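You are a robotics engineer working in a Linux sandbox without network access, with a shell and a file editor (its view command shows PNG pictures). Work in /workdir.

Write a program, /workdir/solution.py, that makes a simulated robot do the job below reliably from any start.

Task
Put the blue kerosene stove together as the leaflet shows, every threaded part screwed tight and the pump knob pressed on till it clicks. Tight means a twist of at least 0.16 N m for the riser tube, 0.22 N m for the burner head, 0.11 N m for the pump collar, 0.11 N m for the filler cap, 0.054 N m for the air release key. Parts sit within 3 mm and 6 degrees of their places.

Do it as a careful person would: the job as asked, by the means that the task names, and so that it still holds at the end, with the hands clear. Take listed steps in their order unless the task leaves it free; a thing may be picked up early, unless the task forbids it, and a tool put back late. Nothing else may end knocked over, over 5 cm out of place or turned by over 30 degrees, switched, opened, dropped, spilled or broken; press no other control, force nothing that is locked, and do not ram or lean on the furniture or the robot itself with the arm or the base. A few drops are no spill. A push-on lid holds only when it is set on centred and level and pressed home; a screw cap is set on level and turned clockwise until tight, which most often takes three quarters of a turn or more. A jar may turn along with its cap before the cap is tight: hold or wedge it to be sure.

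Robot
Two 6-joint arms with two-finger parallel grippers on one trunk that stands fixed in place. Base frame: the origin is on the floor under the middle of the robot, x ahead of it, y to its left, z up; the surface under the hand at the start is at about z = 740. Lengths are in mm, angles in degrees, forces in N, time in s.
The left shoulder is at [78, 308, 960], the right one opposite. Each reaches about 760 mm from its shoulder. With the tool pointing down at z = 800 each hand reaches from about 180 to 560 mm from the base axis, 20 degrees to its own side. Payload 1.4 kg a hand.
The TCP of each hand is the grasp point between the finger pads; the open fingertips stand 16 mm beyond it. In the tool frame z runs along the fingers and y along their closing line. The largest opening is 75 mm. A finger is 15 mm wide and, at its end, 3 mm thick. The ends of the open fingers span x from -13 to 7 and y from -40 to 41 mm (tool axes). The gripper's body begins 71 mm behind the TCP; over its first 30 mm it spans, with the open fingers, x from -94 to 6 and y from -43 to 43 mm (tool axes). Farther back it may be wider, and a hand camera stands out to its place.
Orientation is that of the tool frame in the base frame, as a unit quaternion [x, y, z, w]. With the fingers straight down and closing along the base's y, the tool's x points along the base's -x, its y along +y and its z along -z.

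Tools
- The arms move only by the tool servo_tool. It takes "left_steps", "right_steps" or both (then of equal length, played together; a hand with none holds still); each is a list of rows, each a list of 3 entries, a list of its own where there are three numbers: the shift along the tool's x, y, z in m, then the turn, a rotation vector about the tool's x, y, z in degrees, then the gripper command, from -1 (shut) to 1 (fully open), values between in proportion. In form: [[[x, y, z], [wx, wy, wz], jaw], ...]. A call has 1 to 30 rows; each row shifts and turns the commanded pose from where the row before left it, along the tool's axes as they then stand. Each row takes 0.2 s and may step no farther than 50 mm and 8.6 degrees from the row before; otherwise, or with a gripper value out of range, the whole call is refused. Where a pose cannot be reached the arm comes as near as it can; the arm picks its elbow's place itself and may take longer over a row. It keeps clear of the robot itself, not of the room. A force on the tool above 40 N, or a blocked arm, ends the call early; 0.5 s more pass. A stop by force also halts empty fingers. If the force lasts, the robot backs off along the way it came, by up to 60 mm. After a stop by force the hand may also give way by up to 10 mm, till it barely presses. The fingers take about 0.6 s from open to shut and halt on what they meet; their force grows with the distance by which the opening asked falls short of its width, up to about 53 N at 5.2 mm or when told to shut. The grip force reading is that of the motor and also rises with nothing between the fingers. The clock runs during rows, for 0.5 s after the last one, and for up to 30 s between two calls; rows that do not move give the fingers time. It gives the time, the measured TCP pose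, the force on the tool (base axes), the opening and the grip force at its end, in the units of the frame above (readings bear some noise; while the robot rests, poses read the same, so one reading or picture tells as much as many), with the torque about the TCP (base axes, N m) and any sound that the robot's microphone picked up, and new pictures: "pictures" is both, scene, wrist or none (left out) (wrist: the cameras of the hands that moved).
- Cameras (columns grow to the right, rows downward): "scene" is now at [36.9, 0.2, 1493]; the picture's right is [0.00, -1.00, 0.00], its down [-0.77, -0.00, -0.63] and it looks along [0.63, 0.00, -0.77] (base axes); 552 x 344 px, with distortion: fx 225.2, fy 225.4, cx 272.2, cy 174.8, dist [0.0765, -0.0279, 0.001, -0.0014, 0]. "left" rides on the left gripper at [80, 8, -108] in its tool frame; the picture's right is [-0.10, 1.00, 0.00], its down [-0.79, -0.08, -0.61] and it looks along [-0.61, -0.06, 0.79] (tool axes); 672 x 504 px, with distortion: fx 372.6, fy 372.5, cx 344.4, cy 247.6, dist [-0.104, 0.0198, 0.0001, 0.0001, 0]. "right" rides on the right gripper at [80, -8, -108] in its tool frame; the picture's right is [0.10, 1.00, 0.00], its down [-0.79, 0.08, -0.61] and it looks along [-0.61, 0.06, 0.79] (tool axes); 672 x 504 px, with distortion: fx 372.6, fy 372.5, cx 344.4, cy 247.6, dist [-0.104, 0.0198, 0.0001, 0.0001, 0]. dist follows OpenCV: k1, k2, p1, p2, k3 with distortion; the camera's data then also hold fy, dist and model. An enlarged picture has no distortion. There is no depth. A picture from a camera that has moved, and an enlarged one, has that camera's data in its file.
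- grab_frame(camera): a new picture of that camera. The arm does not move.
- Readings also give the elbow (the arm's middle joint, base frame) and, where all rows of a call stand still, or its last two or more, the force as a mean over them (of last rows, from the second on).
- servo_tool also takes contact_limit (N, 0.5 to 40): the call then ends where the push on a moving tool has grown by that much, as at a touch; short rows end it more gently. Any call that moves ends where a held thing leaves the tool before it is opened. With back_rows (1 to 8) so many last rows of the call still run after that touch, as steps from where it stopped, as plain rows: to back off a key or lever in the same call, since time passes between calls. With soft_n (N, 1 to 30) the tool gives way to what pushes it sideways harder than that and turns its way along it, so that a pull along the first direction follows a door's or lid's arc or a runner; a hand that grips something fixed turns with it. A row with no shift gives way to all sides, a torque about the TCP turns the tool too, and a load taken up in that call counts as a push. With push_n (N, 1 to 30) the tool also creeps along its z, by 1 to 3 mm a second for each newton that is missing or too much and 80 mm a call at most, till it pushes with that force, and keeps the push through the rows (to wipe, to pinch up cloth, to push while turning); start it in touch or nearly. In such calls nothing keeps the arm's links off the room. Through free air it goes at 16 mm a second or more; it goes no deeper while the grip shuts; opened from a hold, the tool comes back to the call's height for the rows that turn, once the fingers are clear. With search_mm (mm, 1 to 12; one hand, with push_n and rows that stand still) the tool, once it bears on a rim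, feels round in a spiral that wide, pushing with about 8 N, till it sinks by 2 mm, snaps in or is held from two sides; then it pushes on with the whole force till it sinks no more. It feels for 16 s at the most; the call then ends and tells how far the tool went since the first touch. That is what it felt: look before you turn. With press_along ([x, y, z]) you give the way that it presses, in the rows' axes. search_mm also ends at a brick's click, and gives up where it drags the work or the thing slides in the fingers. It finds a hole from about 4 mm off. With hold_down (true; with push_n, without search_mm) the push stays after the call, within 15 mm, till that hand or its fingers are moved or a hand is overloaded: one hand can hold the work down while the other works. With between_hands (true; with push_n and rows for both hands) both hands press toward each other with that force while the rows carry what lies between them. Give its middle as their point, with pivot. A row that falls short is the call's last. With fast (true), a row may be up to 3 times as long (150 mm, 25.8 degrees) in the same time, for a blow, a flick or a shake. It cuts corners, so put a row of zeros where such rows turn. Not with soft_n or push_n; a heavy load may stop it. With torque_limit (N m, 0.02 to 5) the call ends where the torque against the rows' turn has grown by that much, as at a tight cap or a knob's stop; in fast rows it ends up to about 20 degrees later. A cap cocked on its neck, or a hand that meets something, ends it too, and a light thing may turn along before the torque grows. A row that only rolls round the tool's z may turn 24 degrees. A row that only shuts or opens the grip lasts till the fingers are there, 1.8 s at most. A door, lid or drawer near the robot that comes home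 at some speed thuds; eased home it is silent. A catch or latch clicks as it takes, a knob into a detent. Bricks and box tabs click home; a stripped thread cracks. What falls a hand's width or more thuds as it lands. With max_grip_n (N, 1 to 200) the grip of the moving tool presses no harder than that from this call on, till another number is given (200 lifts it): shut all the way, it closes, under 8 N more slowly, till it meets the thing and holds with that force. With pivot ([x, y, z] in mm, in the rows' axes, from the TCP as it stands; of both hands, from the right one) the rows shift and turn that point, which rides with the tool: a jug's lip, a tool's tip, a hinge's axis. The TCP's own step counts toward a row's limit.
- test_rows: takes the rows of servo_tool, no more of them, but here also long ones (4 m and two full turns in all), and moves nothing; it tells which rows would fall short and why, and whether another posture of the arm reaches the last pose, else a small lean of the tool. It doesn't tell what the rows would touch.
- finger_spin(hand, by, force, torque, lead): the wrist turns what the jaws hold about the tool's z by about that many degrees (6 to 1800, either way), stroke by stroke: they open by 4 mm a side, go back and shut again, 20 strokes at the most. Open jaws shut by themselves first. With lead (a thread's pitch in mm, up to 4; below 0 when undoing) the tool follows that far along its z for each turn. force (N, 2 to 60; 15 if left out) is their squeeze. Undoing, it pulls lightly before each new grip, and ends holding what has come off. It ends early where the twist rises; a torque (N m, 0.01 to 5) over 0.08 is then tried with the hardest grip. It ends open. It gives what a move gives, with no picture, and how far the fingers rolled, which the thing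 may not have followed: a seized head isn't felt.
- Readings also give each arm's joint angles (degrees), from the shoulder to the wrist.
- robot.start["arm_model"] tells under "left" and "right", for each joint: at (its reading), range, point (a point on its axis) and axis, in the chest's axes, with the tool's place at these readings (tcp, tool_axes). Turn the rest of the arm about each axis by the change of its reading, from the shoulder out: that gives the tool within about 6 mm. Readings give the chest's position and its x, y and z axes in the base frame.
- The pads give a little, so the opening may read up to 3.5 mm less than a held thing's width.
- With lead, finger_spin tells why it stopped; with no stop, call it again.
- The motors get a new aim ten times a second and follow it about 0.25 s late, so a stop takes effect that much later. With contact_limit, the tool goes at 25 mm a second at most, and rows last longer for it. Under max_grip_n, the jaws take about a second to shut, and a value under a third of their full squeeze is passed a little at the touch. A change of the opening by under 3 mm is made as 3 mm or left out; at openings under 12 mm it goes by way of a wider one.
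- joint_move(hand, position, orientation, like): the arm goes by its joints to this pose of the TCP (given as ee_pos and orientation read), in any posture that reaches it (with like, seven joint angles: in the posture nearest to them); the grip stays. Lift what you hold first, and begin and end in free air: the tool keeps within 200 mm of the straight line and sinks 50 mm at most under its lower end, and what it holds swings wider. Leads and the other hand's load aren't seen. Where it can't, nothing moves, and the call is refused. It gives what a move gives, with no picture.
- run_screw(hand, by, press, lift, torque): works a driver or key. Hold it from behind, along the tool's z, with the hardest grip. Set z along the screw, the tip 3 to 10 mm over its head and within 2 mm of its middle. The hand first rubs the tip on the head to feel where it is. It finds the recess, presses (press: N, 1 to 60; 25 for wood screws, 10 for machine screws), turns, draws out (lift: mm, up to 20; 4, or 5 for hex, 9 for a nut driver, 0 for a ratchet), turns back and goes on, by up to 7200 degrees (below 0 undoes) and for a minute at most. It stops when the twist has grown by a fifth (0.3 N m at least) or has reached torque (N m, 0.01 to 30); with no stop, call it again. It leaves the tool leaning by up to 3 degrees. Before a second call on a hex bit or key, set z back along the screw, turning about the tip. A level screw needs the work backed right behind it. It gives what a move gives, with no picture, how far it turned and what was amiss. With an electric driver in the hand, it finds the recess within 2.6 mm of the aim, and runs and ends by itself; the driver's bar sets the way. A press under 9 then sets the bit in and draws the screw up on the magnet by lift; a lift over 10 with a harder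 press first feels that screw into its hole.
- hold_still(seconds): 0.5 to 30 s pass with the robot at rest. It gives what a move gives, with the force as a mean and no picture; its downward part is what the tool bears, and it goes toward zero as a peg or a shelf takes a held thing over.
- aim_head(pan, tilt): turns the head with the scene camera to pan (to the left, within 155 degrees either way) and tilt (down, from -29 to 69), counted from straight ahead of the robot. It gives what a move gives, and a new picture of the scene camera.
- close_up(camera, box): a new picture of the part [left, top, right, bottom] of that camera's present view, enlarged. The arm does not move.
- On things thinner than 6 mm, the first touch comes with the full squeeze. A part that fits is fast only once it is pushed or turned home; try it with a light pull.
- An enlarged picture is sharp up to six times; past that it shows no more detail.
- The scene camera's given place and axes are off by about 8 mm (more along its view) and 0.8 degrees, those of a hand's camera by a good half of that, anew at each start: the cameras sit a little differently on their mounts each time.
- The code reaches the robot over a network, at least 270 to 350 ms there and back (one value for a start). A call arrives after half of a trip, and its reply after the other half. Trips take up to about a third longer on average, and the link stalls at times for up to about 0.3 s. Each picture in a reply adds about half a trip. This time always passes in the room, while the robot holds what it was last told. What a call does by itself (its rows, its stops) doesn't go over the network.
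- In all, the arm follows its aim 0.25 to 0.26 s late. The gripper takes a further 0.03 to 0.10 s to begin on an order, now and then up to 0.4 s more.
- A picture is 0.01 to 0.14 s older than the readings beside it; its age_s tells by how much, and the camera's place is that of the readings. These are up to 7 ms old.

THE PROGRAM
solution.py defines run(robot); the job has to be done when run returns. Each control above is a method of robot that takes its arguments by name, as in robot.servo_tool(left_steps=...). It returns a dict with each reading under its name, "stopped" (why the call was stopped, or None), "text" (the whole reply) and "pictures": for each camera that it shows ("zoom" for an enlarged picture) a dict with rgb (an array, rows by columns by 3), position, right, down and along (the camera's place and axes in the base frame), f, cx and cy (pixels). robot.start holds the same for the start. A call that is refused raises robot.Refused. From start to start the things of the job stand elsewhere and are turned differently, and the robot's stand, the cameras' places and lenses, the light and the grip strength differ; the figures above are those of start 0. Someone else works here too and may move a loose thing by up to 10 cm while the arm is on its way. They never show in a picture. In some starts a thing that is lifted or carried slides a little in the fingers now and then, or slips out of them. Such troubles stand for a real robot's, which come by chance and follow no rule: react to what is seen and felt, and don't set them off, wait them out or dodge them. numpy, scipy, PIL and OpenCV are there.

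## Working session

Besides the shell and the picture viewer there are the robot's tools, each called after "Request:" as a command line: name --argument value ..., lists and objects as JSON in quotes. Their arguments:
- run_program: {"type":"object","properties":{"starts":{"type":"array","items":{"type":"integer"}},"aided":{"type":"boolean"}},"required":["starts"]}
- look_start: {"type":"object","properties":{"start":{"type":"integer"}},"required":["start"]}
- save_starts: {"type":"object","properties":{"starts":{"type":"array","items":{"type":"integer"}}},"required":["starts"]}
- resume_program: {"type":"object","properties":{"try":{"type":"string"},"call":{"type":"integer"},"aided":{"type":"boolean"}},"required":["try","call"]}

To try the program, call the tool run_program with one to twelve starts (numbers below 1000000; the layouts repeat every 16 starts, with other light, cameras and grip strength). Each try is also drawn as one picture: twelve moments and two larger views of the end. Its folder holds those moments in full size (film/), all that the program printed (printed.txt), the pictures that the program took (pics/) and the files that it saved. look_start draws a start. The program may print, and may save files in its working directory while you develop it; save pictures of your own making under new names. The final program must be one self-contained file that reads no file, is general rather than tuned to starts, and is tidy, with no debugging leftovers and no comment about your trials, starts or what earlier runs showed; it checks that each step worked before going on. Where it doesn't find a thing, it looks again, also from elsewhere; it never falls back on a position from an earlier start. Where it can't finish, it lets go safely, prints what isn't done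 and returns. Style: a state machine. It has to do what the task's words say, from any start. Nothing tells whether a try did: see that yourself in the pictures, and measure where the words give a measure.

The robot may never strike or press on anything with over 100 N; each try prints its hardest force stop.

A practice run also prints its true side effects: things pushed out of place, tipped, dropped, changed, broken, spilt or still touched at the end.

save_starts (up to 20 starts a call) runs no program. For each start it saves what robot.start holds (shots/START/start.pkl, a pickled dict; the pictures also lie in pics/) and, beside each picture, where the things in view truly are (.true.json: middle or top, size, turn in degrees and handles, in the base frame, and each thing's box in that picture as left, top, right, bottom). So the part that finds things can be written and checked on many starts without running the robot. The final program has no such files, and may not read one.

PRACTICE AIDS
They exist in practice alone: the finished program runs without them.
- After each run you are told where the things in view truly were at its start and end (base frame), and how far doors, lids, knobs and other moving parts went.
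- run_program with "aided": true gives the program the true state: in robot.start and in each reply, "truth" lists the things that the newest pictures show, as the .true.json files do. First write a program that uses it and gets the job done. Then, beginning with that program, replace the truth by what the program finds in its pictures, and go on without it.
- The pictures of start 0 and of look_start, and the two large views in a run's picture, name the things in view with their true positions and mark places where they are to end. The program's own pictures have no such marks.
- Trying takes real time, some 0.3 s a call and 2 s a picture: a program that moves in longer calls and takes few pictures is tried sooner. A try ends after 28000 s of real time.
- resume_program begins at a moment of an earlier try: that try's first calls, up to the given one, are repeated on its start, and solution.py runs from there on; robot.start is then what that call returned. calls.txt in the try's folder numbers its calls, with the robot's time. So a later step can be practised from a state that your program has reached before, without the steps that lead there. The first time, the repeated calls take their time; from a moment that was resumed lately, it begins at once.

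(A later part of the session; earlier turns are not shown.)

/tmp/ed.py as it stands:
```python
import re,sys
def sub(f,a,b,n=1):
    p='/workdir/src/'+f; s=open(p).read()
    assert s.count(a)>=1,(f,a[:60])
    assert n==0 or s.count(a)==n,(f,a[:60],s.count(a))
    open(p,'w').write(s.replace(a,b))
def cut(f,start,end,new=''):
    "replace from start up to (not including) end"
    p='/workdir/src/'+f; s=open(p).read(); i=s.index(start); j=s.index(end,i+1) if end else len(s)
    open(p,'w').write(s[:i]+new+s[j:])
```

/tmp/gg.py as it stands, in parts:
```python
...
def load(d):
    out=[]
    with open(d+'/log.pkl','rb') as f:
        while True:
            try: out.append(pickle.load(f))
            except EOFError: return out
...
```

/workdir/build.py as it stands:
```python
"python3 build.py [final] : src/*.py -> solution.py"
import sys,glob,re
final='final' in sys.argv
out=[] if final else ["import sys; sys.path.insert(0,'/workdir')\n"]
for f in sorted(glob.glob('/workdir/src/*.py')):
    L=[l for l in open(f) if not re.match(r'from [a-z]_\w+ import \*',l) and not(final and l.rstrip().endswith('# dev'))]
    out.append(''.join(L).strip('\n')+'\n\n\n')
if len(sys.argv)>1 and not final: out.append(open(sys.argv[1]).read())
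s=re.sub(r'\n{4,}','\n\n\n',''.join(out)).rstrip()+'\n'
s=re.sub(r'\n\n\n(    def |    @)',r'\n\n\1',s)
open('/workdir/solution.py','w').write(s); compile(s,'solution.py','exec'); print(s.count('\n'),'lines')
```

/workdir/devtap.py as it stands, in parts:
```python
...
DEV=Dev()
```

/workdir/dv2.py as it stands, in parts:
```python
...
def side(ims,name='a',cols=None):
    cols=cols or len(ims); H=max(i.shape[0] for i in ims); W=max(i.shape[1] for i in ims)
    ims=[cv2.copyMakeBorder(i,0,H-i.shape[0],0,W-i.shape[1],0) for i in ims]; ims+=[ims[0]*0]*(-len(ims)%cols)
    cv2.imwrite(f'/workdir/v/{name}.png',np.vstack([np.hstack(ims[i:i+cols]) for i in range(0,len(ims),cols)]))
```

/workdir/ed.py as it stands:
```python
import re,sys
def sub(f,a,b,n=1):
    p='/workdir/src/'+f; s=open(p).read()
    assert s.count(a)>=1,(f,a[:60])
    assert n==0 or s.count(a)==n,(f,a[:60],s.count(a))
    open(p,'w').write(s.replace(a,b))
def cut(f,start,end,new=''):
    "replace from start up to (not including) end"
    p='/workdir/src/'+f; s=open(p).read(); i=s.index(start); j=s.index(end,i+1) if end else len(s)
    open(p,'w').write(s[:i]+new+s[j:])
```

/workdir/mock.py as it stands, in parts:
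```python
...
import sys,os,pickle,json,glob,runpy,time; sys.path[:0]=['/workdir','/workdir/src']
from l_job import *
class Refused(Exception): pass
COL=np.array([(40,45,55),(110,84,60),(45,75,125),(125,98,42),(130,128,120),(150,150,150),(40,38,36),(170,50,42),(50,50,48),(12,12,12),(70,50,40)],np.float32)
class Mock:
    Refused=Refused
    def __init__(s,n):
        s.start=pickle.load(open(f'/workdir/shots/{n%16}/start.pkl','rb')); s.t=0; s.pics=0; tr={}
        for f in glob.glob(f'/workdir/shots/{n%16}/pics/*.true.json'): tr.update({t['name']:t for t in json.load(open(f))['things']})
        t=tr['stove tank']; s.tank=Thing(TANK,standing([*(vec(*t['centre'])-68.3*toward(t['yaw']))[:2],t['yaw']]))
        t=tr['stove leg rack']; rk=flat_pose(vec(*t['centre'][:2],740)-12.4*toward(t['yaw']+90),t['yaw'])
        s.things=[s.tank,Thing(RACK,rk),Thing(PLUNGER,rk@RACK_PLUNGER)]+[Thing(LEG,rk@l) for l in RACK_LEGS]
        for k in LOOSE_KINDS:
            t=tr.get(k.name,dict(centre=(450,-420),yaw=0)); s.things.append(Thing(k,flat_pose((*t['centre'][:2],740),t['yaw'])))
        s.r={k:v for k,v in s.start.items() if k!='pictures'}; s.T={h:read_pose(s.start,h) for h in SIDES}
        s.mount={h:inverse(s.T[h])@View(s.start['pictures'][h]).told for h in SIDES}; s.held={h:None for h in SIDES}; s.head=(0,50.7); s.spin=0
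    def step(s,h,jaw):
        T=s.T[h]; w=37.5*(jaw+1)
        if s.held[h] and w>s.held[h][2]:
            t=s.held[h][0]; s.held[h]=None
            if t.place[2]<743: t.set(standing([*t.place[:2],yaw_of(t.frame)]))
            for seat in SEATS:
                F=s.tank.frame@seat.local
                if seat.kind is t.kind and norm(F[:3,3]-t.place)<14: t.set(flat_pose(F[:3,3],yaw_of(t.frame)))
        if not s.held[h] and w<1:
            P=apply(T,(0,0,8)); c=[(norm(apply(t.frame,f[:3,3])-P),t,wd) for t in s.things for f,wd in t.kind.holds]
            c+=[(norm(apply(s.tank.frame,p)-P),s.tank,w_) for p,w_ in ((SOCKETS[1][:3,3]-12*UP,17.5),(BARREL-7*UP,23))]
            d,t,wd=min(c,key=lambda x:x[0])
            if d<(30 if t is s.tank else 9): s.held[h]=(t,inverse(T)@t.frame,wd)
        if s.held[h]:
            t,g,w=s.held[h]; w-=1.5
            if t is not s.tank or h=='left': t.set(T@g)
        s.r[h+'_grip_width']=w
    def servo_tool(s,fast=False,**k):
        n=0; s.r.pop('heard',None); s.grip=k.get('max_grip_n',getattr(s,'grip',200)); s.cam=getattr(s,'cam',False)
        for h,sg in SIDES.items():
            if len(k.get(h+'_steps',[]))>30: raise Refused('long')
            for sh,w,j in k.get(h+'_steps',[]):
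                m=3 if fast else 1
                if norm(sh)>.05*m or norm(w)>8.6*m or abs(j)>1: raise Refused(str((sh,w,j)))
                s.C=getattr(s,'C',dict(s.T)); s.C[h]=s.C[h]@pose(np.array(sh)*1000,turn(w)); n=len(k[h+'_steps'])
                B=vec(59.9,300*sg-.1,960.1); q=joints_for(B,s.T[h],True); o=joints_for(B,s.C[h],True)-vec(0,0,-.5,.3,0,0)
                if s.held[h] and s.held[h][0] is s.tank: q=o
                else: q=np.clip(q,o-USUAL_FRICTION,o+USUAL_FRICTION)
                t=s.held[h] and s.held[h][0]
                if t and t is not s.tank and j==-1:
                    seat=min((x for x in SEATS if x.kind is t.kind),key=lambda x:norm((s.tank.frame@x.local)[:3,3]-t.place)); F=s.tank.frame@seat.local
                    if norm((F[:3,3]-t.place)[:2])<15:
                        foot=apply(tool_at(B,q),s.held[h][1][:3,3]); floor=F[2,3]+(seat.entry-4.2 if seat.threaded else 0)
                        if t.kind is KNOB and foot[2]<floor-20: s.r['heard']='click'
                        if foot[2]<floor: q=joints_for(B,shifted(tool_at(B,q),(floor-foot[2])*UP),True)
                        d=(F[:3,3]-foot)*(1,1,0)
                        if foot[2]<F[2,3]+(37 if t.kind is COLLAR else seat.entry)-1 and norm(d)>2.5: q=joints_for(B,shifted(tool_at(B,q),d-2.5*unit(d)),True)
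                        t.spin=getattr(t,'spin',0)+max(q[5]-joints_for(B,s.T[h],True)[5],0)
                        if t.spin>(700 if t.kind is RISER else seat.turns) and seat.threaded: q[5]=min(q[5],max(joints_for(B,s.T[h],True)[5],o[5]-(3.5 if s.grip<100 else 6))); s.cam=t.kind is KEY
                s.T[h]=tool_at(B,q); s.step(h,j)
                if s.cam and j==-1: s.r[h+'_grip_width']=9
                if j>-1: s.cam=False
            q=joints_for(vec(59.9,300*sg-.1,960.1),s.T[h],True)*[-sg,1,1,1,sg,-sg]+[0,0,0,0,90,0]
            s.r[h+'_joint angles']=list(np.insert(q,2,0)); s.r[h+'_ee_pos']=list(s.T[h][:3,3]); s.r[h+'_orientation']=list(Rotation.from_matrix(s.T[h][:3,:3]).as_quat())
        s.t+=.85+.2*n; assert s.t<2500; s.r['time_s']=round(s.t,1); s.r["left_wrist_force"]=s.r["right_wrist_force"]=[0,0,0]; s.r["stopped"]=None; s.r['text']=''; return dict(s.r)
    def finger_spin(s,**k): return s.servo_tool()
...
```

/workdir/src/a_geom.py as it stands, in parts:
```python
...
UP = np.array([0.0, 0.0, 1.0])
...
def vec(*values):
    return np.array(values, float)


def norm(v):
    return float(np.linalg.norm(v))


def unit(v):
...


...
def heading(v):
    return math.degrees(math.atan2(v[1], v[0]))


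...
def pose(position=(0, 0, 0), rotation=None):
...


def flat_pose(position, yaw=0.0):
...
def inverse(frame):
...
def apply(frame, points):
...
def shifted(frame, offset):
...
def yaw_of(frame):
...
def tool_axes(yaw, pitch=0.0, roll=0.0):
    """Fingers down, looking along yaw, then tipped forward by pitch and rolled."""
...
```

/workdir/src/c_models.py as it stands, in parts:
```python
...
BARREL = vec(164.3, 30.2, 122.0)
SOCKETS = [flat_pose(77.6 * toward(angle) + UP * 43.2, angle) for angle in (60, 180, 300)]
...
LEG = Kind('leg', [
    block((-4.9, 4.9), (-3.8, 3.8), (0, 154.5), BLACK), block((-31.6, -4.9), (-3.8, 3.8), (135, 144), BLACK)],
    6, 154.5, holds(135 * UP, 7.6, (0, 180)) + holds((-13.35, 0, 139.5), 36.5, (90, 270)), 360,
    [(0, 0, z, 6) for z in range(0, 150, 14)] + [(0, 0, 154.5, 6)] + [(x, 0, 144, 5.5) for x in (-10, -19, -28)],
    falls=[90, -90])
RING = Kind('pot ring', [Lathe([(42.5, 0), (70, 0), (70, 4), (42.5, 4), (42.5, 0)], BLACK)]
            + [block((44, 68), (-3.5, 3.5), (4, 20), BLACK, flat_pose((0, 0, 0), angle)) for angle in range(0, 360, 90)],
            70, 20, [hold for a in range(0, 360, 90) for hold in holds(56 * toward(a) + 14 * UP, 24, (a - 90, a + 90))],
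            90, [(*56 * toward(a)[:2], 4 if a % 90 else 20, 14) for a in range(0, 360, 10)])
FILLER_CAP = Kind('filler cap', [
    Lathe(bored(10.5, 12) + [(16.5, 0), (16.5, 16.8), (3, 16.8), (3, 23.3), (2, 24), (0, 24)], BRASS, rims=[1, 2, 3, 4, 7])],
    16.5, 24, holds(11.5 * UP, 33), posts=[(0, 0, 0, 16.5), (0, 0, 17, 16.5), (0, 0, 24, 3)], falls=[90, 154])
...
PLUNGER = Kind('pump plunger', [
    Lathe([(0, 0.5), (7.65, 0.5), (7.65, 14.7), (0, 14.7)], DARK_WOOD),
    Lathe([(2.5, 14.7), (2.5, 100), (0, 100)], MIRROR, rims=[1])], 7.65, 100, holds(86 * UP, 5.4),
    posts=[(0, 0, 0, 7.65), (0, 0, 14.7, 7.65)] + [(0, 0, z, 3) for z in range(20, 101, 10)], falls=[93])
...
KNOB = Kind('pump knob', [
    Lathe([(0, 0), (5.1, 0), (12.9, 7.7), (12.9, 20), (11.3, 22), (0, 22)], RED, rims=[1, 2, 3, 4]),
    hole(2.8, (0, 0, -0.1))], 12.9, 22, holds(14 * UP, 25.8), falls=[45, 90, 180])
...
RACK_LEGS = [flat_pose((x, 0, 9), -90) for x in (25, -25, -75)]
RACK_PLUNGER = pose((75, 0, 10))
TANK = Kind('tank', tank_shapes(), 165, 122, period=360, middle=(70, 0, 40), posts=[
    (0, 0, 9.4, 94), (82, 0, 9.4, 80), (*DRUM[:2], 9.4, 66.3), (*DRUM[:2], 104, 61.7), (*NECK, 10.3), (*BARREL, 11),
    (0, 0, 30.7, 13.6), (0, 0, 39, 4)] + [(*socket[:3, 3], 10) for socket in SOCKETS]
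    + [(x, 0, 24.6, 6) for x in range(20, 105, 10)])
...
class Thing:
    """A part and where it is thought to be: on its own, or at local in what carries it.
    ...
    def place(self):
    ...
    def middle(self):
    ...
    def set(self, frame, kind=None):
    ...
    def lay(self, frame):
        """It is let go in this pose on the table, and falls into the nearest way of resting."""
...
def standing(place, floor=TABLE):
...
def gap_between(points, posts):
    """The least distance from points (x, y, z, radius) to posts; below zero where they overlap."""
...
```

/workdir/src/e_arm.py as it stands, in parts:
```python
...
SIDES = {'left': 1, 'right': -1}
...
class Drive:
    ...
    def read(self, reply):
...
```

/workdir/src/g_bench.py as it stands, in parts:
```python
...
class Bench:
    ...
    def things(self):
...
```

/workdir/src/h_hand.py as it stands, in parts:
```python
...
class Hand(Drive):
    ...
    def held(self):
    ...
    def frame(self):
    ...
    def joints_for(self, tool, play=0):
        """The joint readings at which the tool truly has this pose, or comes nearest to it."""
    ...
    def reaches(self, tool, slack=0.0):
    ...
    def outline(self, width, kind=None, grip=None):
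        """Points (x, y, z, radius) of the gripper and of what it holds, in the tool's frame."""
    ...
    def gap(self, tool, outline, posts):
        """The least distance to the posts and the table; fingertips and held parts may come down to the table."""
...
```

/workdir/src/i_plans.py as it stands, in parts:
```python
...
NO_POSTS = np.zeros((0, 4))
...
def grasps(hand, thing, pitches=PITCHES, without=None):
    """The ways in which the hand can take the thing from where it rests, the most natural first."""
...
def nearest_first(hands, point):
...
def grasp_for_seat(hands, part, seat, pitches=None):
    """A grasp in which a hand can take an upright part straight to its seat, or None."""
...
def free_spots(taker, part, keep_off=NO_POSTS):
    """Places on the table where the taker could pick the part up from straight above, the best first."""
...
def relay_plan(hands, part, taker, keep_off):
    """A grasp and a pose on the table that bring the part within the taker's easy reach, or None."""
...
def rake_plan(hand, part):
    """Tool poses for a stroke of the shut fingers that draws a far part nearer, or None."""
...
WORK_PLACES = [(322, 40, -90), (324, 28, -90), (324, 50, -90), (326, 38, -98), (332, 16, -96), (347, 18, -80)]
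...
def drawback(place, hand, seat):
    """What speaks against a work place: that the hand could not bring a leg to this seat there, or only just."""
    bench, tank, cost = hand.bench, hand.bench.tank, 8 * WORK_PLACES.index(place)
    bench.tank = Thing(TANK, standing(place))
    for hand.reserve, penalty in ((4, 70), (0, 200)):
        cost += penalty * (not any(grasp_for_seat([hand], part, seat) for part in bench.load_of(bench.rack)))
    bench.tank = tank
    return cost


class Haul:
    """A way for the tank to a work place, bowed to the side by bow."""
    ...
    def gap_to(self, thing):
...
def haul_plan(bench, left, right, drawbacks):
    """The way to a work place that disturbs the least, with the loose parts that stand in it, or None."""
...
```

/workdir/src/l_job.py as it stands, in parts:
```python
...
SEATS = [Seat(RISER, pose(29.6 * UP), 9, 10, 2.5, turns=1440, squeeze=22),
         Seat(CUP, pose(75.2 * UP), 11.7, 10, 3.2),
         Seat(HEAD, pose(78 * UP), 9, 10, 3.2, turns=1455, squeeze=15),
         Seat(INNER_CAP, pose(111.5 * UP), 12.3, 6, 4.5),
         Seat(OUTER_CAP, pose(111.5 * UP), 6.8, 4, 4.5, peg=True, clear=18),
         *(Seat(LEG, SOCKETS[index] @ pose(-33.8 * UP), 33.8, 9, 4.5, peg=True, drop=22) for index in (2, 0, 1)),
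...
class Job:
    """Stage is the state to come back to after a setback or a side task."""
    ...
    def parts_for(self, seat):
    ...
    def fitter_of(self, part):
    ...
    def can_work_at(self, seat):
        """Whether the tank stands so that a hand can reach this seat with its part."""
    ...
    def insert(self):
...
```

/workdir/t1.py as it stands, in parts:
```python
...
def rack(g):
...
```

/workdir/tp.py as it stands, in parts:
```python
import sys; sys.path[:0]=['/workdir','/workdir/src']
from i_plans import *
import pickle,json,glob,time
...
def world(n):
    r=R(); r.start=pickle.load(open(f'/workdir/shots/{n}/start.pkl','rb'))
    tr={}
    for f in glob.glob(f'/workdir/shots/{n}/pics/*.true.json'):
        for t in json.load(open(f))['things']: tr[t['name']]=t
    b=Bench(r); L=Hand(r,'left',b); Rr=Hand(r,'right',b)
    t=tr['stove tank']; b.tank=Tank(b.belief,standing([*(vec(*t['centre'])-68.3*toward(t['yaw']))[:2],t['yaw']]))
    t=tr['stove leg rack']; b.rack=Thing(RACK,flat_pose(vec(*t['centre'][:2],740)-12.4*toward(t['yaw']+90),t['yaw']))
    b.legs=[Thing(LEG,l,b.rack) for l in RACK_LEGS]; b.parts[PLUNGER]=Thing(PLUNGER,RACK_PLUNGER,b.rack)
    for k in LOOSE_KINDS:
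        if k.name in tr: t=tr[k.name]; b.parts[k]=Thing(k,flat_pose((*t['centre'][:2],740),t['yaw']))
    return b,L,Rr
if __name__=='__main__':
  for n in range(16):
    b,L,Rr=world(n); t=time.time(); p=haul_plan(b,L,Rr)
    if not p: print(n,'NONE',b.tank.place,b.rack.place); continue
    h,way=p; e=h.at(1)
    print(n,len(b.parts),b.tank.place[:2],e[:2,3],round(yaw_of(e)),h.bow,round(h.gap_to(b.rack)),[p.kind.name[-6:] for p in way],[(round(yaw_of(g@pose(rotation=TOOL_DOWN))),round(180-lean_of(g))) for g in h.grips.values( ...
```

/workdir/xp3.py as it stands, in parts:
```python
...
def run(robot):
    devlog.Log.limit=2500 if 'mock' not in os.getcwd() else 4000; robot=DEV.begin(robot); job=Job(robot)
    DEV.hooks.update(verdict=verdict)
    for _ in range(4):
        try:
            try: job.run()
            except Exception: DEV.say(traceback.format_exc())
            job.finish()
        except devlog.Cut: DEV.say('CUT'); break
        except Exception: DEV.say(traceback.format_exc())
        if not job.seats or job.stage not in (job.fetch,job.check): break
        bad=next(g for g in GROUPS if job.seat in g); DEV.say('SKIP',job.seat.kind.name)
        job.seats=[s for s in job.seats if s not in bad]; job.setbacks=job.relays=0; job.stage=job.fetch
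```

```bash
cd /workdir && cat > /tmp/e2.py <<'EOF'
s=open('/workdir/mock.py').read()
a=s.index('    def step(s,h,jaw):'); b=s.index('    def servo_tool')
s=s[:a]+'''    def step(s,h,jaw):
        T=s.T[h]; w=37.5*(jaw+1)
        if s.held[h] and s.held[h][0] is not s.tank:
            t=s.held[h][0]; key=next((k for k in SLIPS if k[0] in t.kind.name),None)
            if key and t.place[2]>t.z0+key[1]:
                SLIPS.remove(key); s.held[h]=None; print('MOCK slip',key,file=sys.stderr)
                if key[2]=='rack': t.set(t.f0)
                else:
                    way=next(k for k in t.kind.ways if k.angle==key[2]); t.set(standing([*(t.middle[:2]+key[3]),key[4]]),way)
                s.dropped=h
        if s.held[h] and w>s.held[h][2]:
            t=s.held[h][0]; s.held[h]=None; on=False
            for seat in SEATS:
                F=s.tank.frame@seat.local
                if seat.kind is t.kind and norm(F[:3,3]-t.place)<14: t.set(flat_pose(F[:3,3],yaw_of(t.frame))); on=True
            if not on and t is not s.tank: t.lay(t.frame)
        if w>1: s.dropped=None
        if not s.held[h] and w<1 and s.dropped!=h:
            P=apply(T,(0,0,8)); c=[(norm(apply(t.frame,f[:3,3])-P)+(0 if abs((t.frame@f)[:3,1]@T[:3,1])>.95 else 50),t,wd) for t in s.things for f,wd in t.kind.holds]
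            c+=[(norm(apply(s.tank.frame,p)-P),s.tank,w_) for p,w_ in ((SOCKETS[1][:3,3]-12*UP,17.5),(BARREL-7*UP,23))]
            d,t,wd=min(c,key=lambda x:x[0])
            if d<(30 if t is s.tank else 9) and s.was[h]>1:
                if t is not s.tank: t.f0=t.frame; t.set(t.frame@t.kind.rest,t.kind.upright); t.z0=t.place[2]
                s.held[h]=(t,inverse(T)@t.frame,wd)
            else:
                tip=apply(T,(0,0,15))
                for t in s.things[2:]:
                    if tip[2]<t.place[2]+t.kind.height and norm((tip-t.place)[:2])<t.kind.radius+3: t.set(shifted(t.frame,unit((t.place-tip)*(1,1,0))*(t.kind.radius+3-norm((tip-t.place)[:2]))))
        s.was[h]=w
        if s.held[h]:
            t,g,w=s.held[h]
            if s.grip<5: s.held[h]=(t,inverse(T)@t.frame,w)
            elif t is not s.tank or h=='left': t.set(T@g)
            w-=1.5
        s.r[h+'_grip_width']=w
'''+s[b:]
s=s.replace("s.head=(0,50.7); s.spin=0","s.head=(0,50.7); s.spin=0; s.dropped=None; s.was={h:75 for h in SIDES}")
s=s.replace("class Mock:","SLIPS=eval(os.environ.get('SLIPS','[]'))\nclass Mock:").replace("assert s.t<2500","assert s.t<4500")
open('/workdir/mock.py','w').write(s)
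s=open('/workdir/tp.py').read()
a=s.index("    b.legs=");b=s.index("    return b,L,Rr")
s=s[:a]+'''    for p in b.parts:
        if p.kind.name in tr: t=tr[p.kind.name]; p.set(flat_pose((*t['centre'][:2],740),t['yaw']))
    b.parts+=[Thing(LEG,l,b.rack) for l in RACK_LEGS]+[Thing(PLUNGER,RACK_PLUNGER,b.rack)]
'''+s[b:]
s=s.replace("from i_plans import *","from l_job import *").replace("p=haul_plan(b,L,Rr)","D={p:drawback(p,L,SEATS[5]) for p in WORK_PLACES}; t1=time.time()-t; p=haul_plan(b,L,Rr,D)").replace("round(time.time()-t,1))","round(t1,1),round(time.time()-t,1),list(D.values()))")
open('/workdir/tp.py','w').write(s)
EOF
python3 /tmp/e2.py; sed -i 's/job.setbacks=job.relays=0/job.setbacks=0/' xp3.py; python3 build.py xp3.py; (timeout 560 python3 mock.py 4 > /tmp/m4.txt 2>&1 &) ; timeout 500 python3 tp.py
```

```text
2786 lines
0 14 [526.3 104.8] [322.  40.] -90 18 37 [] [(90, 15), (124, 35)] 8.7 8.9 [0, 8, 16, 24, 32, 40]
1 14 [625.3 114.5] [324.  28.] -90 0 29 ['ng cup', 'r tube', 'er cap'] [(90, 25), (103, 55)] 7.8 8.0 [0, 8, 16, 24, 32, 40]
2 14 [581.9 125.9] [322.  40.] -90 36 24 ['r tube'] [(90, 15), (109, 45)] 9.1 9.4 [0, 8, 16, 24, 32, 40]
3 14 [542.4 105.3] [322.  40.] -90 0 44 ['r tube'] [(90, 15), (117, 35)] 13.7 13.9 [70, 78, 86, 94, 102, 40]
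4 14 [519.1  57.9] [322.  40.] -90 0 43 [] [(90, 15), (118, 35)] 9.1 9.3 [0, 8, 16, 24, 32, 40]
5 14 [549.7  66.5] [324.  50.] -90 0 34 ['r tube'] [(90, 15), (121, 35)] 7.4 7.6 [0, 8, 16, 24, 32, 40]
6 14 [576.3 156.8] [322.  40.] -90 -36 41 ['ng cup', 'r tube', 'collar', 'er cap'] [(90, 15), (126, 35)] 7.9 8.1 [0, 8, 16, 24, 32, 40]
7 14 [651.8 107.3] [322.  40.] -90 -36 41 ['r head', 'r tube'] [(90, 35), (110, 55)] 7.8 8.0 [0, 8, 16, 24, 32, 40]
8 14 [547. 106.] [322.  40.] -90 0 70 ['r tube'] [(90, 15), (110, 35)] 7.4 7.6 [0, 8, 16, 24, 32, 40]
9 14 [515.2 102.3] [322.  40.] -90 36 30 ['ng cup'] [(90, 15), (117, 35)] 7.7 7.9 [0, 8, 16, 24, 32, 40]
10 14 [641.4 103.2] [322.  40.] -90 36 50 [] [(90, 35), (108, 55)] 7.8 8.1 [0, 8, 16, 24, 32, 40]
11 14 [644.6 121.2] [322.  40.] -90 0 62 ['ng cup', 'r tube'] [(90, 35), (116, 55)] 7.1 7.3 [0, 8, 16, 24, 32, 40]
12 14 [612.6 122.2] [322.  40.] -90 36 35 [] [(90, 25), (117, 45)] 7.8 8.0 [0, 8, 16, 24, 32, 40]
13 14 [582. 103.] [324.  50.] -90 18 47 ['r tube'] [(90, 25), (119, 35)] 8.8 9.0 [0, 8, 16, 24, 32, 40]
14 14 [610.2 115.3] [322.  40.] -90 -18 41 ['r tube', 'er cap', 'er cap'] [(90, 25), (114, 45)] 8.6 8.8 [0, 8, 16, 24, 32, 40]
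15 14 [601.  13.] [322.  40.] -90 -18 46 ['r tube'] [(90, 35), (100, 35)] 8.2 8.6 [0, 8, 16, 24, 32, 40]
```

```bash
cd /workdir && cat > /tmp/t3.py <<'EOF'
import sys; sys.path.insert(0,'/workdir')
from tp import *
b,L,R=world(3)
print(b.rack.place,yaw_of(b.rack.frame))
for place in WORK_PLACES:
  for bow in (0,18,36,-18,-36):
    h=Haul(b.tank.frame,place,bow); print(place,bow,round(h.gap_to(b.rack)),[p.kind.name[-6:] for p in b.loose if h.gap_to(p)<20])
EOF
python3 /tmp/t3.py; cat /tmp/m4.txt; tail -5 runs/mock_start4/dev.txt
```

```text
[468.9 339.4 740. ] -116.00000000000001
(322, 40, -90) 0 44 ['r tube']
(322, 40, -90) 18 33 ['r tube']
(322, 40, -90) 36 19 ['r tube']
(322, 40, -90) -18 48 ['r tube', 'er cap']
(322, 40, -90) -36 48 ['r head', 'r tube', 'er cap']
(324, 28, -90) 0 46 ['r tube']
(324, 28, -90) 18 36 ['r tube']
(324, 28, -90) 36 24 ['r tube']
(324, 28, -90) -18 48 ['r head', 'r tube', 'er cap']
(324, 28, -90) -36 48 ['r head', 'r tube', 'er cap']
(324, 50, -90) 0 43 ['r tube']
(324, 50, -90) 18 31 ['r tube']
(324, 50, -90) 36 15 []
(324, 50, -90) -18 48 ['r tube', 'er cap']
(324, 50, -90) -36 48 ['r head', 'r tube', 'er cap']
(326, 38, -98) 0 45 ['r tube']
(326, 38, -98) 18 34 ['r tube']
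(326, 38, -98) 36 20 []
(326, 38, -98) -18 48 ['r tube', 'er cap']
(326, 38, -98) -36 48 ['r head', 'r tube', 'er cap']
(332, 16, -96) 0 47 ['r tube']
(332, 16, -96) 18 40 ['r tube']
(332, 16, -96) 36 27 ['r tube']
(332, 16, -96) -18 48 ['r head', 'r tube', 'er cap']
(332, 16, -96) -36 48 ['r head', 'r tube', 'er cap']
(347, 18, -80) 0 48 ['r head', 'r tube', 'er cap']
(347, 18, -80) 18 39 ['r head', 'r tube']
(347, 18, -80) 36 27 ['r head', 'r tube']
(347, 18, -80) -18 48 ['r head', 'r tube', 'er cap']
(347, 18, -80) -36 48 ['r head', 'r tube', 'er cap']
246s c129 p36 SETBACK Trouble('the riser tube is not on the stove')
246s c129 p36 STATE recover
250s c131 p36 STATE resume
250s c131 p36 STATE search
258s c134 p37 adopt ((r tube 0 .73 None))
```

```bash
cd /workdir && pkill -f mock.py; cut -c1-190 runs/mock_start4/dev.txt | grep -v "stroke\|sight tank" | sed -n '1,200p' | tail -90
```

```text
36s c24 p16 drawbacks (0 8 16 24 32 40)
36s c24 p16 STATE clear_way
36s c24 p16 haul (322 40 -90) 0 ()
36s c24 p16 STATE move_tank
43s c28 p17 place_at ([4.9 -1.7 .37] [-.03 -.16 -.05])
51s c32 p18 place_at ([4.0 1.7 2.0] [.13 .02 .07])
52s c33 p18 tank grips (16.0 21.5)
54s c34 p18 drag .06 ([-.17 .06 1.5] [-.34 -.13 5.5]) ([.00 .00 2.0] [.00 .00 2.0]) -
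56s c35 p18 drag .06 ([-.02 -.17 .42] [-.29 .03 2.2]) ([-2.0 -.71 -4.8] [-19.3 -6.6 -30.0]) -
57s c36 p18 drag .21 ([.03 -.26 .02] [-.20 .16 .67]) ([-.80 -.29 -1.8] [-7.9 -2.4 -11.6]) -
59s c37 p18 drag .45 ([.03 -.28 -.03] [-.10 .23 .22]) ([-.17 -.13 -.22] [-1.7 -.53 -2.7]) -
61s c38 p18 drag .68 ([.01 -.29 -.06] [-.06 .18 .15]) ([-.18 -.04 -.11] [-.31 -.73 -.71]) -
62s c39 p18 drag .91 ([-.00 -.30 -.08] [-.05 .15 .13]) ([-.20 .01 -.08] [-.33 -.37 -.44]) -
64s c40 p18 drag 1.0 ([-.02 -.30 -.10] [-.06 .13 .11]) ([-.23 .05 -.07] [-.29 -.28 -.30]) -
79s c47 p19 adopt ()
83s c49 p20 adopt ()
86s c51 p21 adopt ((r tube 0 .95 8))
95s c54 p22 adopt ((r tube 0 .95 8) (er cap 0 .94 0))
99s c56 p23 adopt ()
102s c58 p24 adopt ((ng cup 0 .97 1))
102s c58 p24 tank [324.7 39.5 740.0] -89.6 - (True True True True True True True True True True True True True True)
102s c58 p24 STATE lay_out
112s c61 p25 adopt ((collar 0 .96 4) (er cap 0 .90 5))
112s c61 p25 sight outer burner cap 6.0 [3.6 .18 -1.9 .06 .12 .09] 1.0 71
112s c61 p25 before right outer burner cap 35 2.4 [-.99 .61 .00 .00 .00 -.00]
116s c63 p25 place_at ([-.51 -.07 -.24])
117s c64 p25 shut 39.9 [-.51 -.07 -.24] -
129s c69 p25 put outer burner cap 0 [463.3 -490.2 740.0] -
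129s c69 p25 STATE resume
129s c69 p25 STATE lay_out
134s c72 p26 adopt ((er cap 0 .99 2))
134s c72 p26 sight filler cap 6.0 [.40 .28 -.47 -.05 .01 -.01] 1.0 57
134s c72 p26 before left filler cap 20 -4.9 [-1.7 1.4 .00 .00 .00 .00]
140s c75 p26 place_at ([3.7 1.8 .64] [-.00 -.11 -.11])
141s c76 p26 shut 31.5 [-.00 -.11 -.11] -
155s c81 p26 put filler cap 0 [452.2 -70.7 740.0] -
155s c81 p26 STATE resume
155s c81 p26 STATE lay_out
164s c84 p27 adopt ((collar 0 .97 4) (p knob 0 .98 2))
164s c84 p27 sight pump collar 6.0 [1.00 .15 -.40 -.05 .06 .04] 1.0 56
164s c84 p27 before right pump collar 28 -3.9 [2.4 -3.1 .00 .00 .00 .00]
169s c86 p27 place_at ([.91 .57 .29])
170s c87 p27 shut 30.5 [.91 .57 .29] -
181s c92 p27 put pump collar 0 [357.7 -415.7 740.0] -
181s c92 p27 STATE resume
181s c92 p27 STATE lay_out
181s c92 p27 STATE fetch
181s c92 p27 ===== riser tube
184s c94 p28 adopt ((r head 0 .97 2) (r tube 0 .94 2) (se key 0 .95 0) (er cap 0 .99 1))
184s c94 p28 sight riser tube 6.0 [1.6 .26 -.90 .03 -.03 4.6] 1.0 68
184s c94 p28 before right riser tube 0 23.2 [-.94 -1.1 .00 .00 .00 1.5]
189s c96 p28 place_at ([1.0 -.08 -.22])
190s c97 p28 shut 23.9 [1.0 -.08 -.22] -
193s c98 p28 STATE insert
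193s c98 p28 tip 10 0 [-.62 -.79 .00] [51.3 41.2 86.5 42.8 .40 6.1] (-105 75)
196s c101 p30 in hand [.43 .25 .06 -.04 -.05 -.32] 1.0 .56 238
196s c101 p30 measured [6.1 5.5 32.0] 12.0 23.9 -
196s c101 p30 try 0
202s c103 p30   wrist [.10 .10] 9.6
204s c104 p30   wrist [.02 .02] 9.7
207s c106 p30   land 1.1 .90
208s c107 p30   land .91 1.3
210s c108 p30   land 2.3 2.3
211s c109 p30   land 9.1 6.2
211s c109 p30  landed [-2.1 -2.2 3.5] 11.9 23.9 -
213s c110 p30   shove 1.0 4.0 -.48 1.0 -
214s c111 p30   shove 2.0 -.32 -.18 .84 -
216s c112 p30   shove 3.1 4.4 -.03 .81 -
218s c113 p30   shove 4.4 4.3 1.2 .96 -
220s c114 p30  settled [-2.8 -1.7 4.1] 11.4 23.9 -
223s c115 p30  upright [-2.4 -1.8 4.0] 1.4 23.9 -
223s c115 p30  VERDICT riser tube True truly False
223s c115 p30 STATE screw
232s c117 p30 SETBACK Trouble('the fingers have lost the riser tube')
232s c117 p30 STATE recover
237s c121 p30 STATE resume
237s c121 p30 STATE check
237s c123 p32 SITS riser tube [-.37 -.81 .70 -3.1 -2.3 9.3] .09 183 -
237s c123 p32 SITS riser tube [-.69 -.82 1.0 -2.3 -1.2 13.0] .03 162 -
237s c123 p32 SITS riser tube [-.17 -.12 -.94 -2.4 -.32 -13.2] .07 157 -
237s c123 p32 SITS riser tube [-.67 1.5 4.9 -2.2 5.4 -18.8] .11 211 -
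246s c129 p36 SITS riser tube [.14 .53 -4.8 .65 2.5 4.3] .12 135 -
246s c129 p36 SITS riser tube [.13 -.09 -3.9 .54 3.6 7.8] .12 139 -
246s c129 p36 SITS riser tube [.29 .20 -4.8 -.91 1.4 -22.5] .15 172 -
246s c129 p36 SITS riser tube [-.82 .08 8.2 .44 -6.1 22.2] .10 172 -
246s c129 p36 SETBACK Trouble('the riser tube is not on the stove')
246s c129 p36 STATE recover
250s c131 p36 STATE resume
250s c131 p36 STATE search
258s c134 p37 adopt ((r tube 0 .73 None))
```

```bash
cd /workdir && sed -i "s/            if not on and t is not s.tank: t.lay(t.frame)/            if t is s.tank: t.set(standing([*t.place[:2],yaw_of(t.frame)]))\n            elif not on: t.lay(t.frame)/" mock.py && (timeout 900 python3 mock.py 4 > /tmp/m4.txt 2>&1 &) ; cat > /tmp/t4.py <<'EOF'
import sys; sys.path.insert(0,'/workdir')
from tp import *
import devtap; devtap.DEV.say=lambda *a:None
for n in (3,):
  b,L,R=world(n)
  job=Job.__new__(Job); job.bench=b; job.left,job.right=job.hands=[L,R]; job.fitted=[]
  for p in b.loose: p.known=False
  for place in (WORK_PLACES[0],WORK_PLACES[-1]):
    for d in [(0,0,0),(6,0,0),(-6,0,0),(0,6,0),(0,-6,0),(0,0,3),(0,0,-3)]:
      b.tank=Thing(TANK,standing(vec(*place)+d)); out=[]
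      for s in SEATS:
        m=-1
        for r in (0,2,4,6):
            L.reserve=R.reserve=r
            if job.can_work_at(s): m=r
            else: break
        out.append(m)
      print(place,d,out,flush=True)
EOF
timeout 550 python3 /tmp/t4.py
```

```text
(322, 40, -90) (0, 0, 0) [6, 6, 6, 6, 6, 0, 6, 6, 6, 6, 6, 6, 6, 6]
(322, 40, -90) (6, 0, 0) [6, 6, 6, 6, 6, 4, 6, 6, 6, 6, 6, 6, 6, 6]
(322, 40, -90) (-6, 0, 0) [6, 6, 6, 6, 6, 0, 6, 6, 6, 6, 6, 6, 6, 6]
(322, 40, -90) (0, 6, 0) [6, 6, 6, 6, 6, 0, 6, 6, 6, 6, 6, 6, 6, 6]
(322, 40, -90) (0, -6, 0) [6, 6, 6, 6, 6, 0, 6, 6, 6, 6, 6, 6, 6, 6]
(322, 40, -90) (0, 0, 3) [6, 6, 6, 6, 6, 0, 6, 6, 6, 6, 6, 6, 6, 6]
(322, 40, -90) (0, 0, -3) [6, 6, 6, 6, 6, 0, 6, 6, 6, 6, 6, 6, 6, 6]
(347, 18, -80) (0, 0, 0) [6, 6, 6, 6, 6, 6, 6, 6, 6, 6, 6, 6, 6, 6]
(347, 18, -80) (6, 0, 0) [6, 6, 6, 6, 6, 6, 6, 6, 6, 6, 6, 6, 6, 6]
(347, 18, -80) (-6, 0, 0) [6, 6, 6, 6, 6, 6, 6, 6, 6, 6, 6, 6, 6, 6]
(347, 18, -80) (0, 6, 0) [6, 6, 6, 6, 6, 6, 6, 6, 6, 6, 6, 6, 6, 6]
(347, 18, -80) (0, -6, 0) [6, 6, 6, 6, 6, 6, 6, 6, 6, 6, 6, 6, 6, 6]
(347, 18, -80) (0, 0, 3) [6, 6, 6, 6, 6, 6, 6, 6, 6, 6, 6, 6, 6, 6]
(347, 18, -80) (0, 0, -3) [6, 6, 6, 6, 6, 6, 6, 6, 6, 6, 6, 6, 6, 6]
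```

```bash
cd /workdir && python3 - <<'EOF'
from ed import *
sub('i_plans.py','((4, 70), (0, 200))','((4, 100), (0, 200))')
EOF
cat > /tmp/t5.py <<'EOF'
import sys; sys.path.insert(0,'/workdir')
from tp import *
import devtap; from devtap import fmt; devtap.DEV.say=lambda *a:None
def mk(n,place=WORK_PLACES[0]):
  b,L,R=world(n)
  job=Job.__new__(Job); job.bench=b; job.left,job.right=job.hands=[L,R]; job.fitted=[]
  b.tank=Thing(TANK,standing(place)); return job,b,L,R
if __name__=='__main__':
 for n in range(16):
  job,b,L,R=mk(n); out=[]
  for s in SEATS:
    for p in job.parts_for(s):
      if p.carrier is None and p.kind is not RING:
        t=time.time()
        if gap_between(np.r_[p.place,p.kind.radius][None],b.tank.posts)<20: continue
        if not grasp_for_seat(job.hands,p,s):
          pl=relay_plan(job.hands,p,job.fitter_of(p),NO_POSTS)
          h=nearest_first(job.hands,p.place)[0]
          out.append(f"{p.kind.name[-6:]} r{norm((p.place-h.base)[:2]):.0f} "+(f"{pl[0].hand.side[0]}{pl[0].pitch}" if pl else 'NONE rake '+str(bool(rake_plan(h,p))))+f' {time.time()-t:.1f}s')
  print(n,' | '.join(out),flush=True)
EOF
timeout 550 python3 /tmp/t5.py; cat /tmp/m4.txt; tail -3 runs/mock_start4/dev.txt
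```

```text
0 er cap r573 r28 0.9s | er cap r525 r20 1.3s | er cap r397 l20 1.8s | p knob r621 r35 0.8s
1 er cap r569 r28 0.9s | er cap r477 NONE rake True 2.7s | p knob r538 r20 1.1s
2 er cap r604 r35 0.9s | er cap r389 l20 1.9s | se key r479 r10 0.4s
3 er cap r561 r28 1.0s | er cap r411 l20 1.7s
4 er cap r612 r35 0.8s | er cap r388 l20 1.8s | collar r571 r28 0.9s
5 er cap r563 l28 0.9s | collar r534 r20 1.0s | p knob r530 r20 1.0s
6 er cap r547 r20 0.9s | er cap r401 NONE rake True 3.1s | p knob r621 r35 0.8s
7 er cap r562 r28 1.0s | er cap r333 l20 1.8s | p knob r600 r35 1.0s
8 er cap r594 r28 0.9s | er cap r520 l20 1.2s | se key r531 r20 0.4s | p knob r600 r35 0.9s
9 er cap r591 l28 0.8s | p knob r633 r42 0.9s
10 er cap r573 r28 0.9s | er cap r384 l20 2.0s
11 er cap r546 r20 0.9s | er cap r476 l20 1.5s | se key r543 r20 0.3s
12 r tube r558 r28 0.4s | er cap r487 l20 1.4s | p knob r611 r35 0.8s
13 er cap r483 l20 1.5s | se key r537 r20 0.3s | p knob r674 r51 0.8s
14 ng cup r532 r20 1.1s | er cap r377 NONE rake False 5.2s
15 er cap r559 r20 0.9s | er cap r313 l20 1.9s | p knob r734 NONE rake False 0.5s
The stove is put together.
4 sim 1123 pics 94 cpu 417
1116s c579 p97 SITS pump knob [.08 -.09 .21 -.04 -.10 .23] 1.0 162 -
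1116s c579 p97 STATE tick_off
1116s c579 p97 STATE fetch
```

```bash
cd /workdir && cat > /tmp/t6.py <<'EOF'
import sys; sys.path[:0]=['/workdir','/tmp']
from t5 import *
for n in (1,6,14):
  job,b,L,R=mk(n)
  p=next(p for p in b.parts if p.kind is FILLER_CAP)
  print(n,p.place,[(q.kind.name[-6:],q.place[:2].round()) for q in b.loose])
  print([(g.pitch) for g in grasps(L,p)][::6])
  sp=free_spots(R,p); print([ (s[:2],round(norm((s-L.base)[:2]))) for s in sp if norm((s-L.base)[:2])<680][:12])
job,b,L,R=mk(15)
p=next(p for p in b.parts if p.kind is KNOB); print(p.place,[(q.kind.name[-6:],q.place[:2].round()) for q in b.loose])
out=unit((p.place-R.base)*(1,1,0))
for pitch in (50,56,59,62,66,70):
  for roll in (0,90,-90):
    best=None
    for r in range(760,640,-2):
      tip=R.base*(1,1,0)+r*out+(750)*UP
      hook=pose(tip,tool_axes(heading(out),pitch,roll))@pose(-15.5*UP)
      if R.reaches(hook): best=r; break
    print(pitch,roll,best,round(R.gap(hook,R.outline(0),NO_POSTS),1),R.joints_for(hook))
EOF
timeout 550 python3 /tmp/t6.py
```

```text
1 [480. 526. 740.] [('r head', array([ 380., -266.])), ('ng cup', array([ 365., -123.])), ('r tube', array([ 434., -144.])), ('er cap', array([480., 526.])), ('collar', array([ 489., -199.])), ('se key', array([ 537., -380.])), ('er cap', array([431., -87.])), ('er cap', array([ 624., -228.])), ('p knob', array([ 597., -328.])), ('t ring', array([637., 366.]))]
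[0, 10, 10, 10, 10, 28, 28, 20, 28, 42, 35, 47, 42, 51]
[(array([ 425., -210.]), 627), (array([ 305., -240.]), 593), (array([ 320., -315.]), 668)]
6 [425. 466. 740.] [('r head', array([ 370., -289.])), ('ng cup', array([328., -86.])), ('r tube', array([ 418., -128.])), ('er cap', array([425., 466.])), ('collar', array([ 430., -180.])), ('se key', array([ 376., -355.])), ('er cap', array([416., -77.])), ('er cap', array([ 587., -154.])), ('p knob', array([ 677., -227.])), ('t ring', array([656., 441.]))]
[0, 0, 0, 0, 20, 20, 20, 20, 20, 28, 42, 47, 47, 51, 51]
[(array([ 500., -210.]), 674), (array([ 500., -195.]), 662), (array([ 485., -225.]), 676), (array([ 470., -240.]), 678), (array([ 485., -150.]), 619), (array([ 440., -255.]), 673), (array([ 305., -240.]), 593), (array([ 485., -210.]), 664), (array([ 455., -240.]), 669)]
14 [414. 431. 740.] [('r head', array([ 371., -296.])), ('ng cup', array([ 589., -238.])), ('r tube', array([ 409., -163.])), ('er cap', array([414., 431.])), ('collar', array([ 468., -333.])), ('se key', array([ 392., -401.])), ('er cap', array([480., -44.])), ('er cap', array([ 467., -149.])), ('p knob', array([ 555., -346.])), ('t ring', array([559., 374.]))]
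[0, 0, 10, 28, 35, 47, 10, 28]
[(array([ 455., -240.]), 669), (array([ 470., -240.]), 678), (array([ 440., -240.]), 660), (array([ 485., -225.]), 675), (array([ 455., -225.]), 657), (array([ 440., -225.]), 648), (array([ 470., -225.]), 666), (array([ 440., -255.]), 673), (array([ 425., -240.]), 652), (array([ 425., -225.]), 639), (array([ 500., -210.]), 674), (array([ 395., -225.]), 623)]
[ 794. -307.  740.] [('r head', array([ 434., -423.])), ('ng cup', array([ 442., -309.])), ('r tube', array([ 398., -132.])), ('er cap', array([373., 301.])), ('collar', array([ 534., -338.])), ('se key', array([ 538., -413.])), ('er cap', array([ 504., -273.])), ('er cap', array([ 619., -292.])), ('p knob', array([ 794., -307.])), ('t ring', array([618., 222.]))]
50 0 684 12.6 [-0.5 75.8 45.6  8.6 -0.   0. ]
50 90 710 22.9 [-4.9 80.3 44.4  5.4  3.4 87.2]
50 -90 710 22.9 [  3.9  80.3  44.4   5.4  -3.4 -87.2]
56 0 704 -3.8 [-0.5 78.4 44.8  0.9 -0.   0. ]
56 90 724 14.1 [-4.9 82.9 44.2 -3.   3.6 87.5]
56 -90 724 14.1 [  3.9  82.9  44.2  -3.   -3.6 -87.5]
59 0 712 -12.8 [-0.5 79.4 45.1 -3.5 -0.   0. ]
59 90 728 9.5 [-4.9 83.6 45.4 -7.9  3.8 87.7]
59 -90 728 9.5 [  3.9  83.6  45.4  -7.9  -3.8 -87.7]
62 0 720 -21.7 [-0.5 80.7 44.8 -7.5 -0.   0. ]
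62 90 734 4.8 [ -4.9  85.5  44.3 -11.7   3.9  87.9]
62 -90 734 4.8 [  3.8  85.5  44.3 -11.7  -3.9 -87.9]
66 0 728 -33.6 [ -0.5  82.1  45.5 -13.6  -0.    0. ]
66 90 738 -1.3 [ -4.9  87.1  44.8 -17.9   4.   88.2]
66 -90 738 -1.3 [  3.9  87.1  44.8 -17.9  -4.  -88.2]
70 0 736 -45.1 [ -0.5  84.2  44.9 -19.1  -0.    0. ]
70 90 740 -7.4 [ -5.   88.8  45.4 -24.2   4.2  88.5]
70 -90 740 -7.4 [  3.9  88.8  45.4 -24.2  -4.2 -88.5]
```

```bash
cd /workdir; python3 - <<'EOF'
import pickle,json,glob
s=pickle.load(open('/workdir/shots/15/start.pkl','rb'))
print(s['arm_model']['right']['range'])
for f in glob.glob('/workdir/shots/15/pics/*.true.json'):
    for t in json.load(open(f))['things']:
        if 'knob' in t['name']: print(t)
EOF
ls shots; ls runs | grep -E "start(15|111|223|319|415|31)$"
```

```text
[[-148.0, 173.0], [-88.0, 118.0], [0.0, 0.0], [2.0, 175.0], [-88.0, 88.0], [2.0, 178.0], [-118.0, 118.0]]
{'name': 'pump knob', 'centre': [794.0, -307.0, 751.0], 'size': [26.0, 26.0, 22.0], 'yaw': -115.0, 'tilt': 0, 'foot_top_z': [740.0, 762.0], 'box': [342, 120, 349, 128]}
{'name': 'pump knob', 'centre': [794.0, -307.0, 751.0], 'size': [26.0, 26.0, 22.0], 'yaw': -115.0, 'tilt': 0, 'foot_top_z': [740.0, 762.0]}
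{'name': 'pump knob', 'centre': [794.0, -307.0, 751.0], 'size': [26.0, 26.0, 22.0], 'yaw': -115.0, 'tilt': 0, 'foot_top_z': [740.0, 762.0]}
0
1
10
11
12
13
14
15
2
3
4
5
6
7
8
9
015_start111
017_start223
018_start319
```

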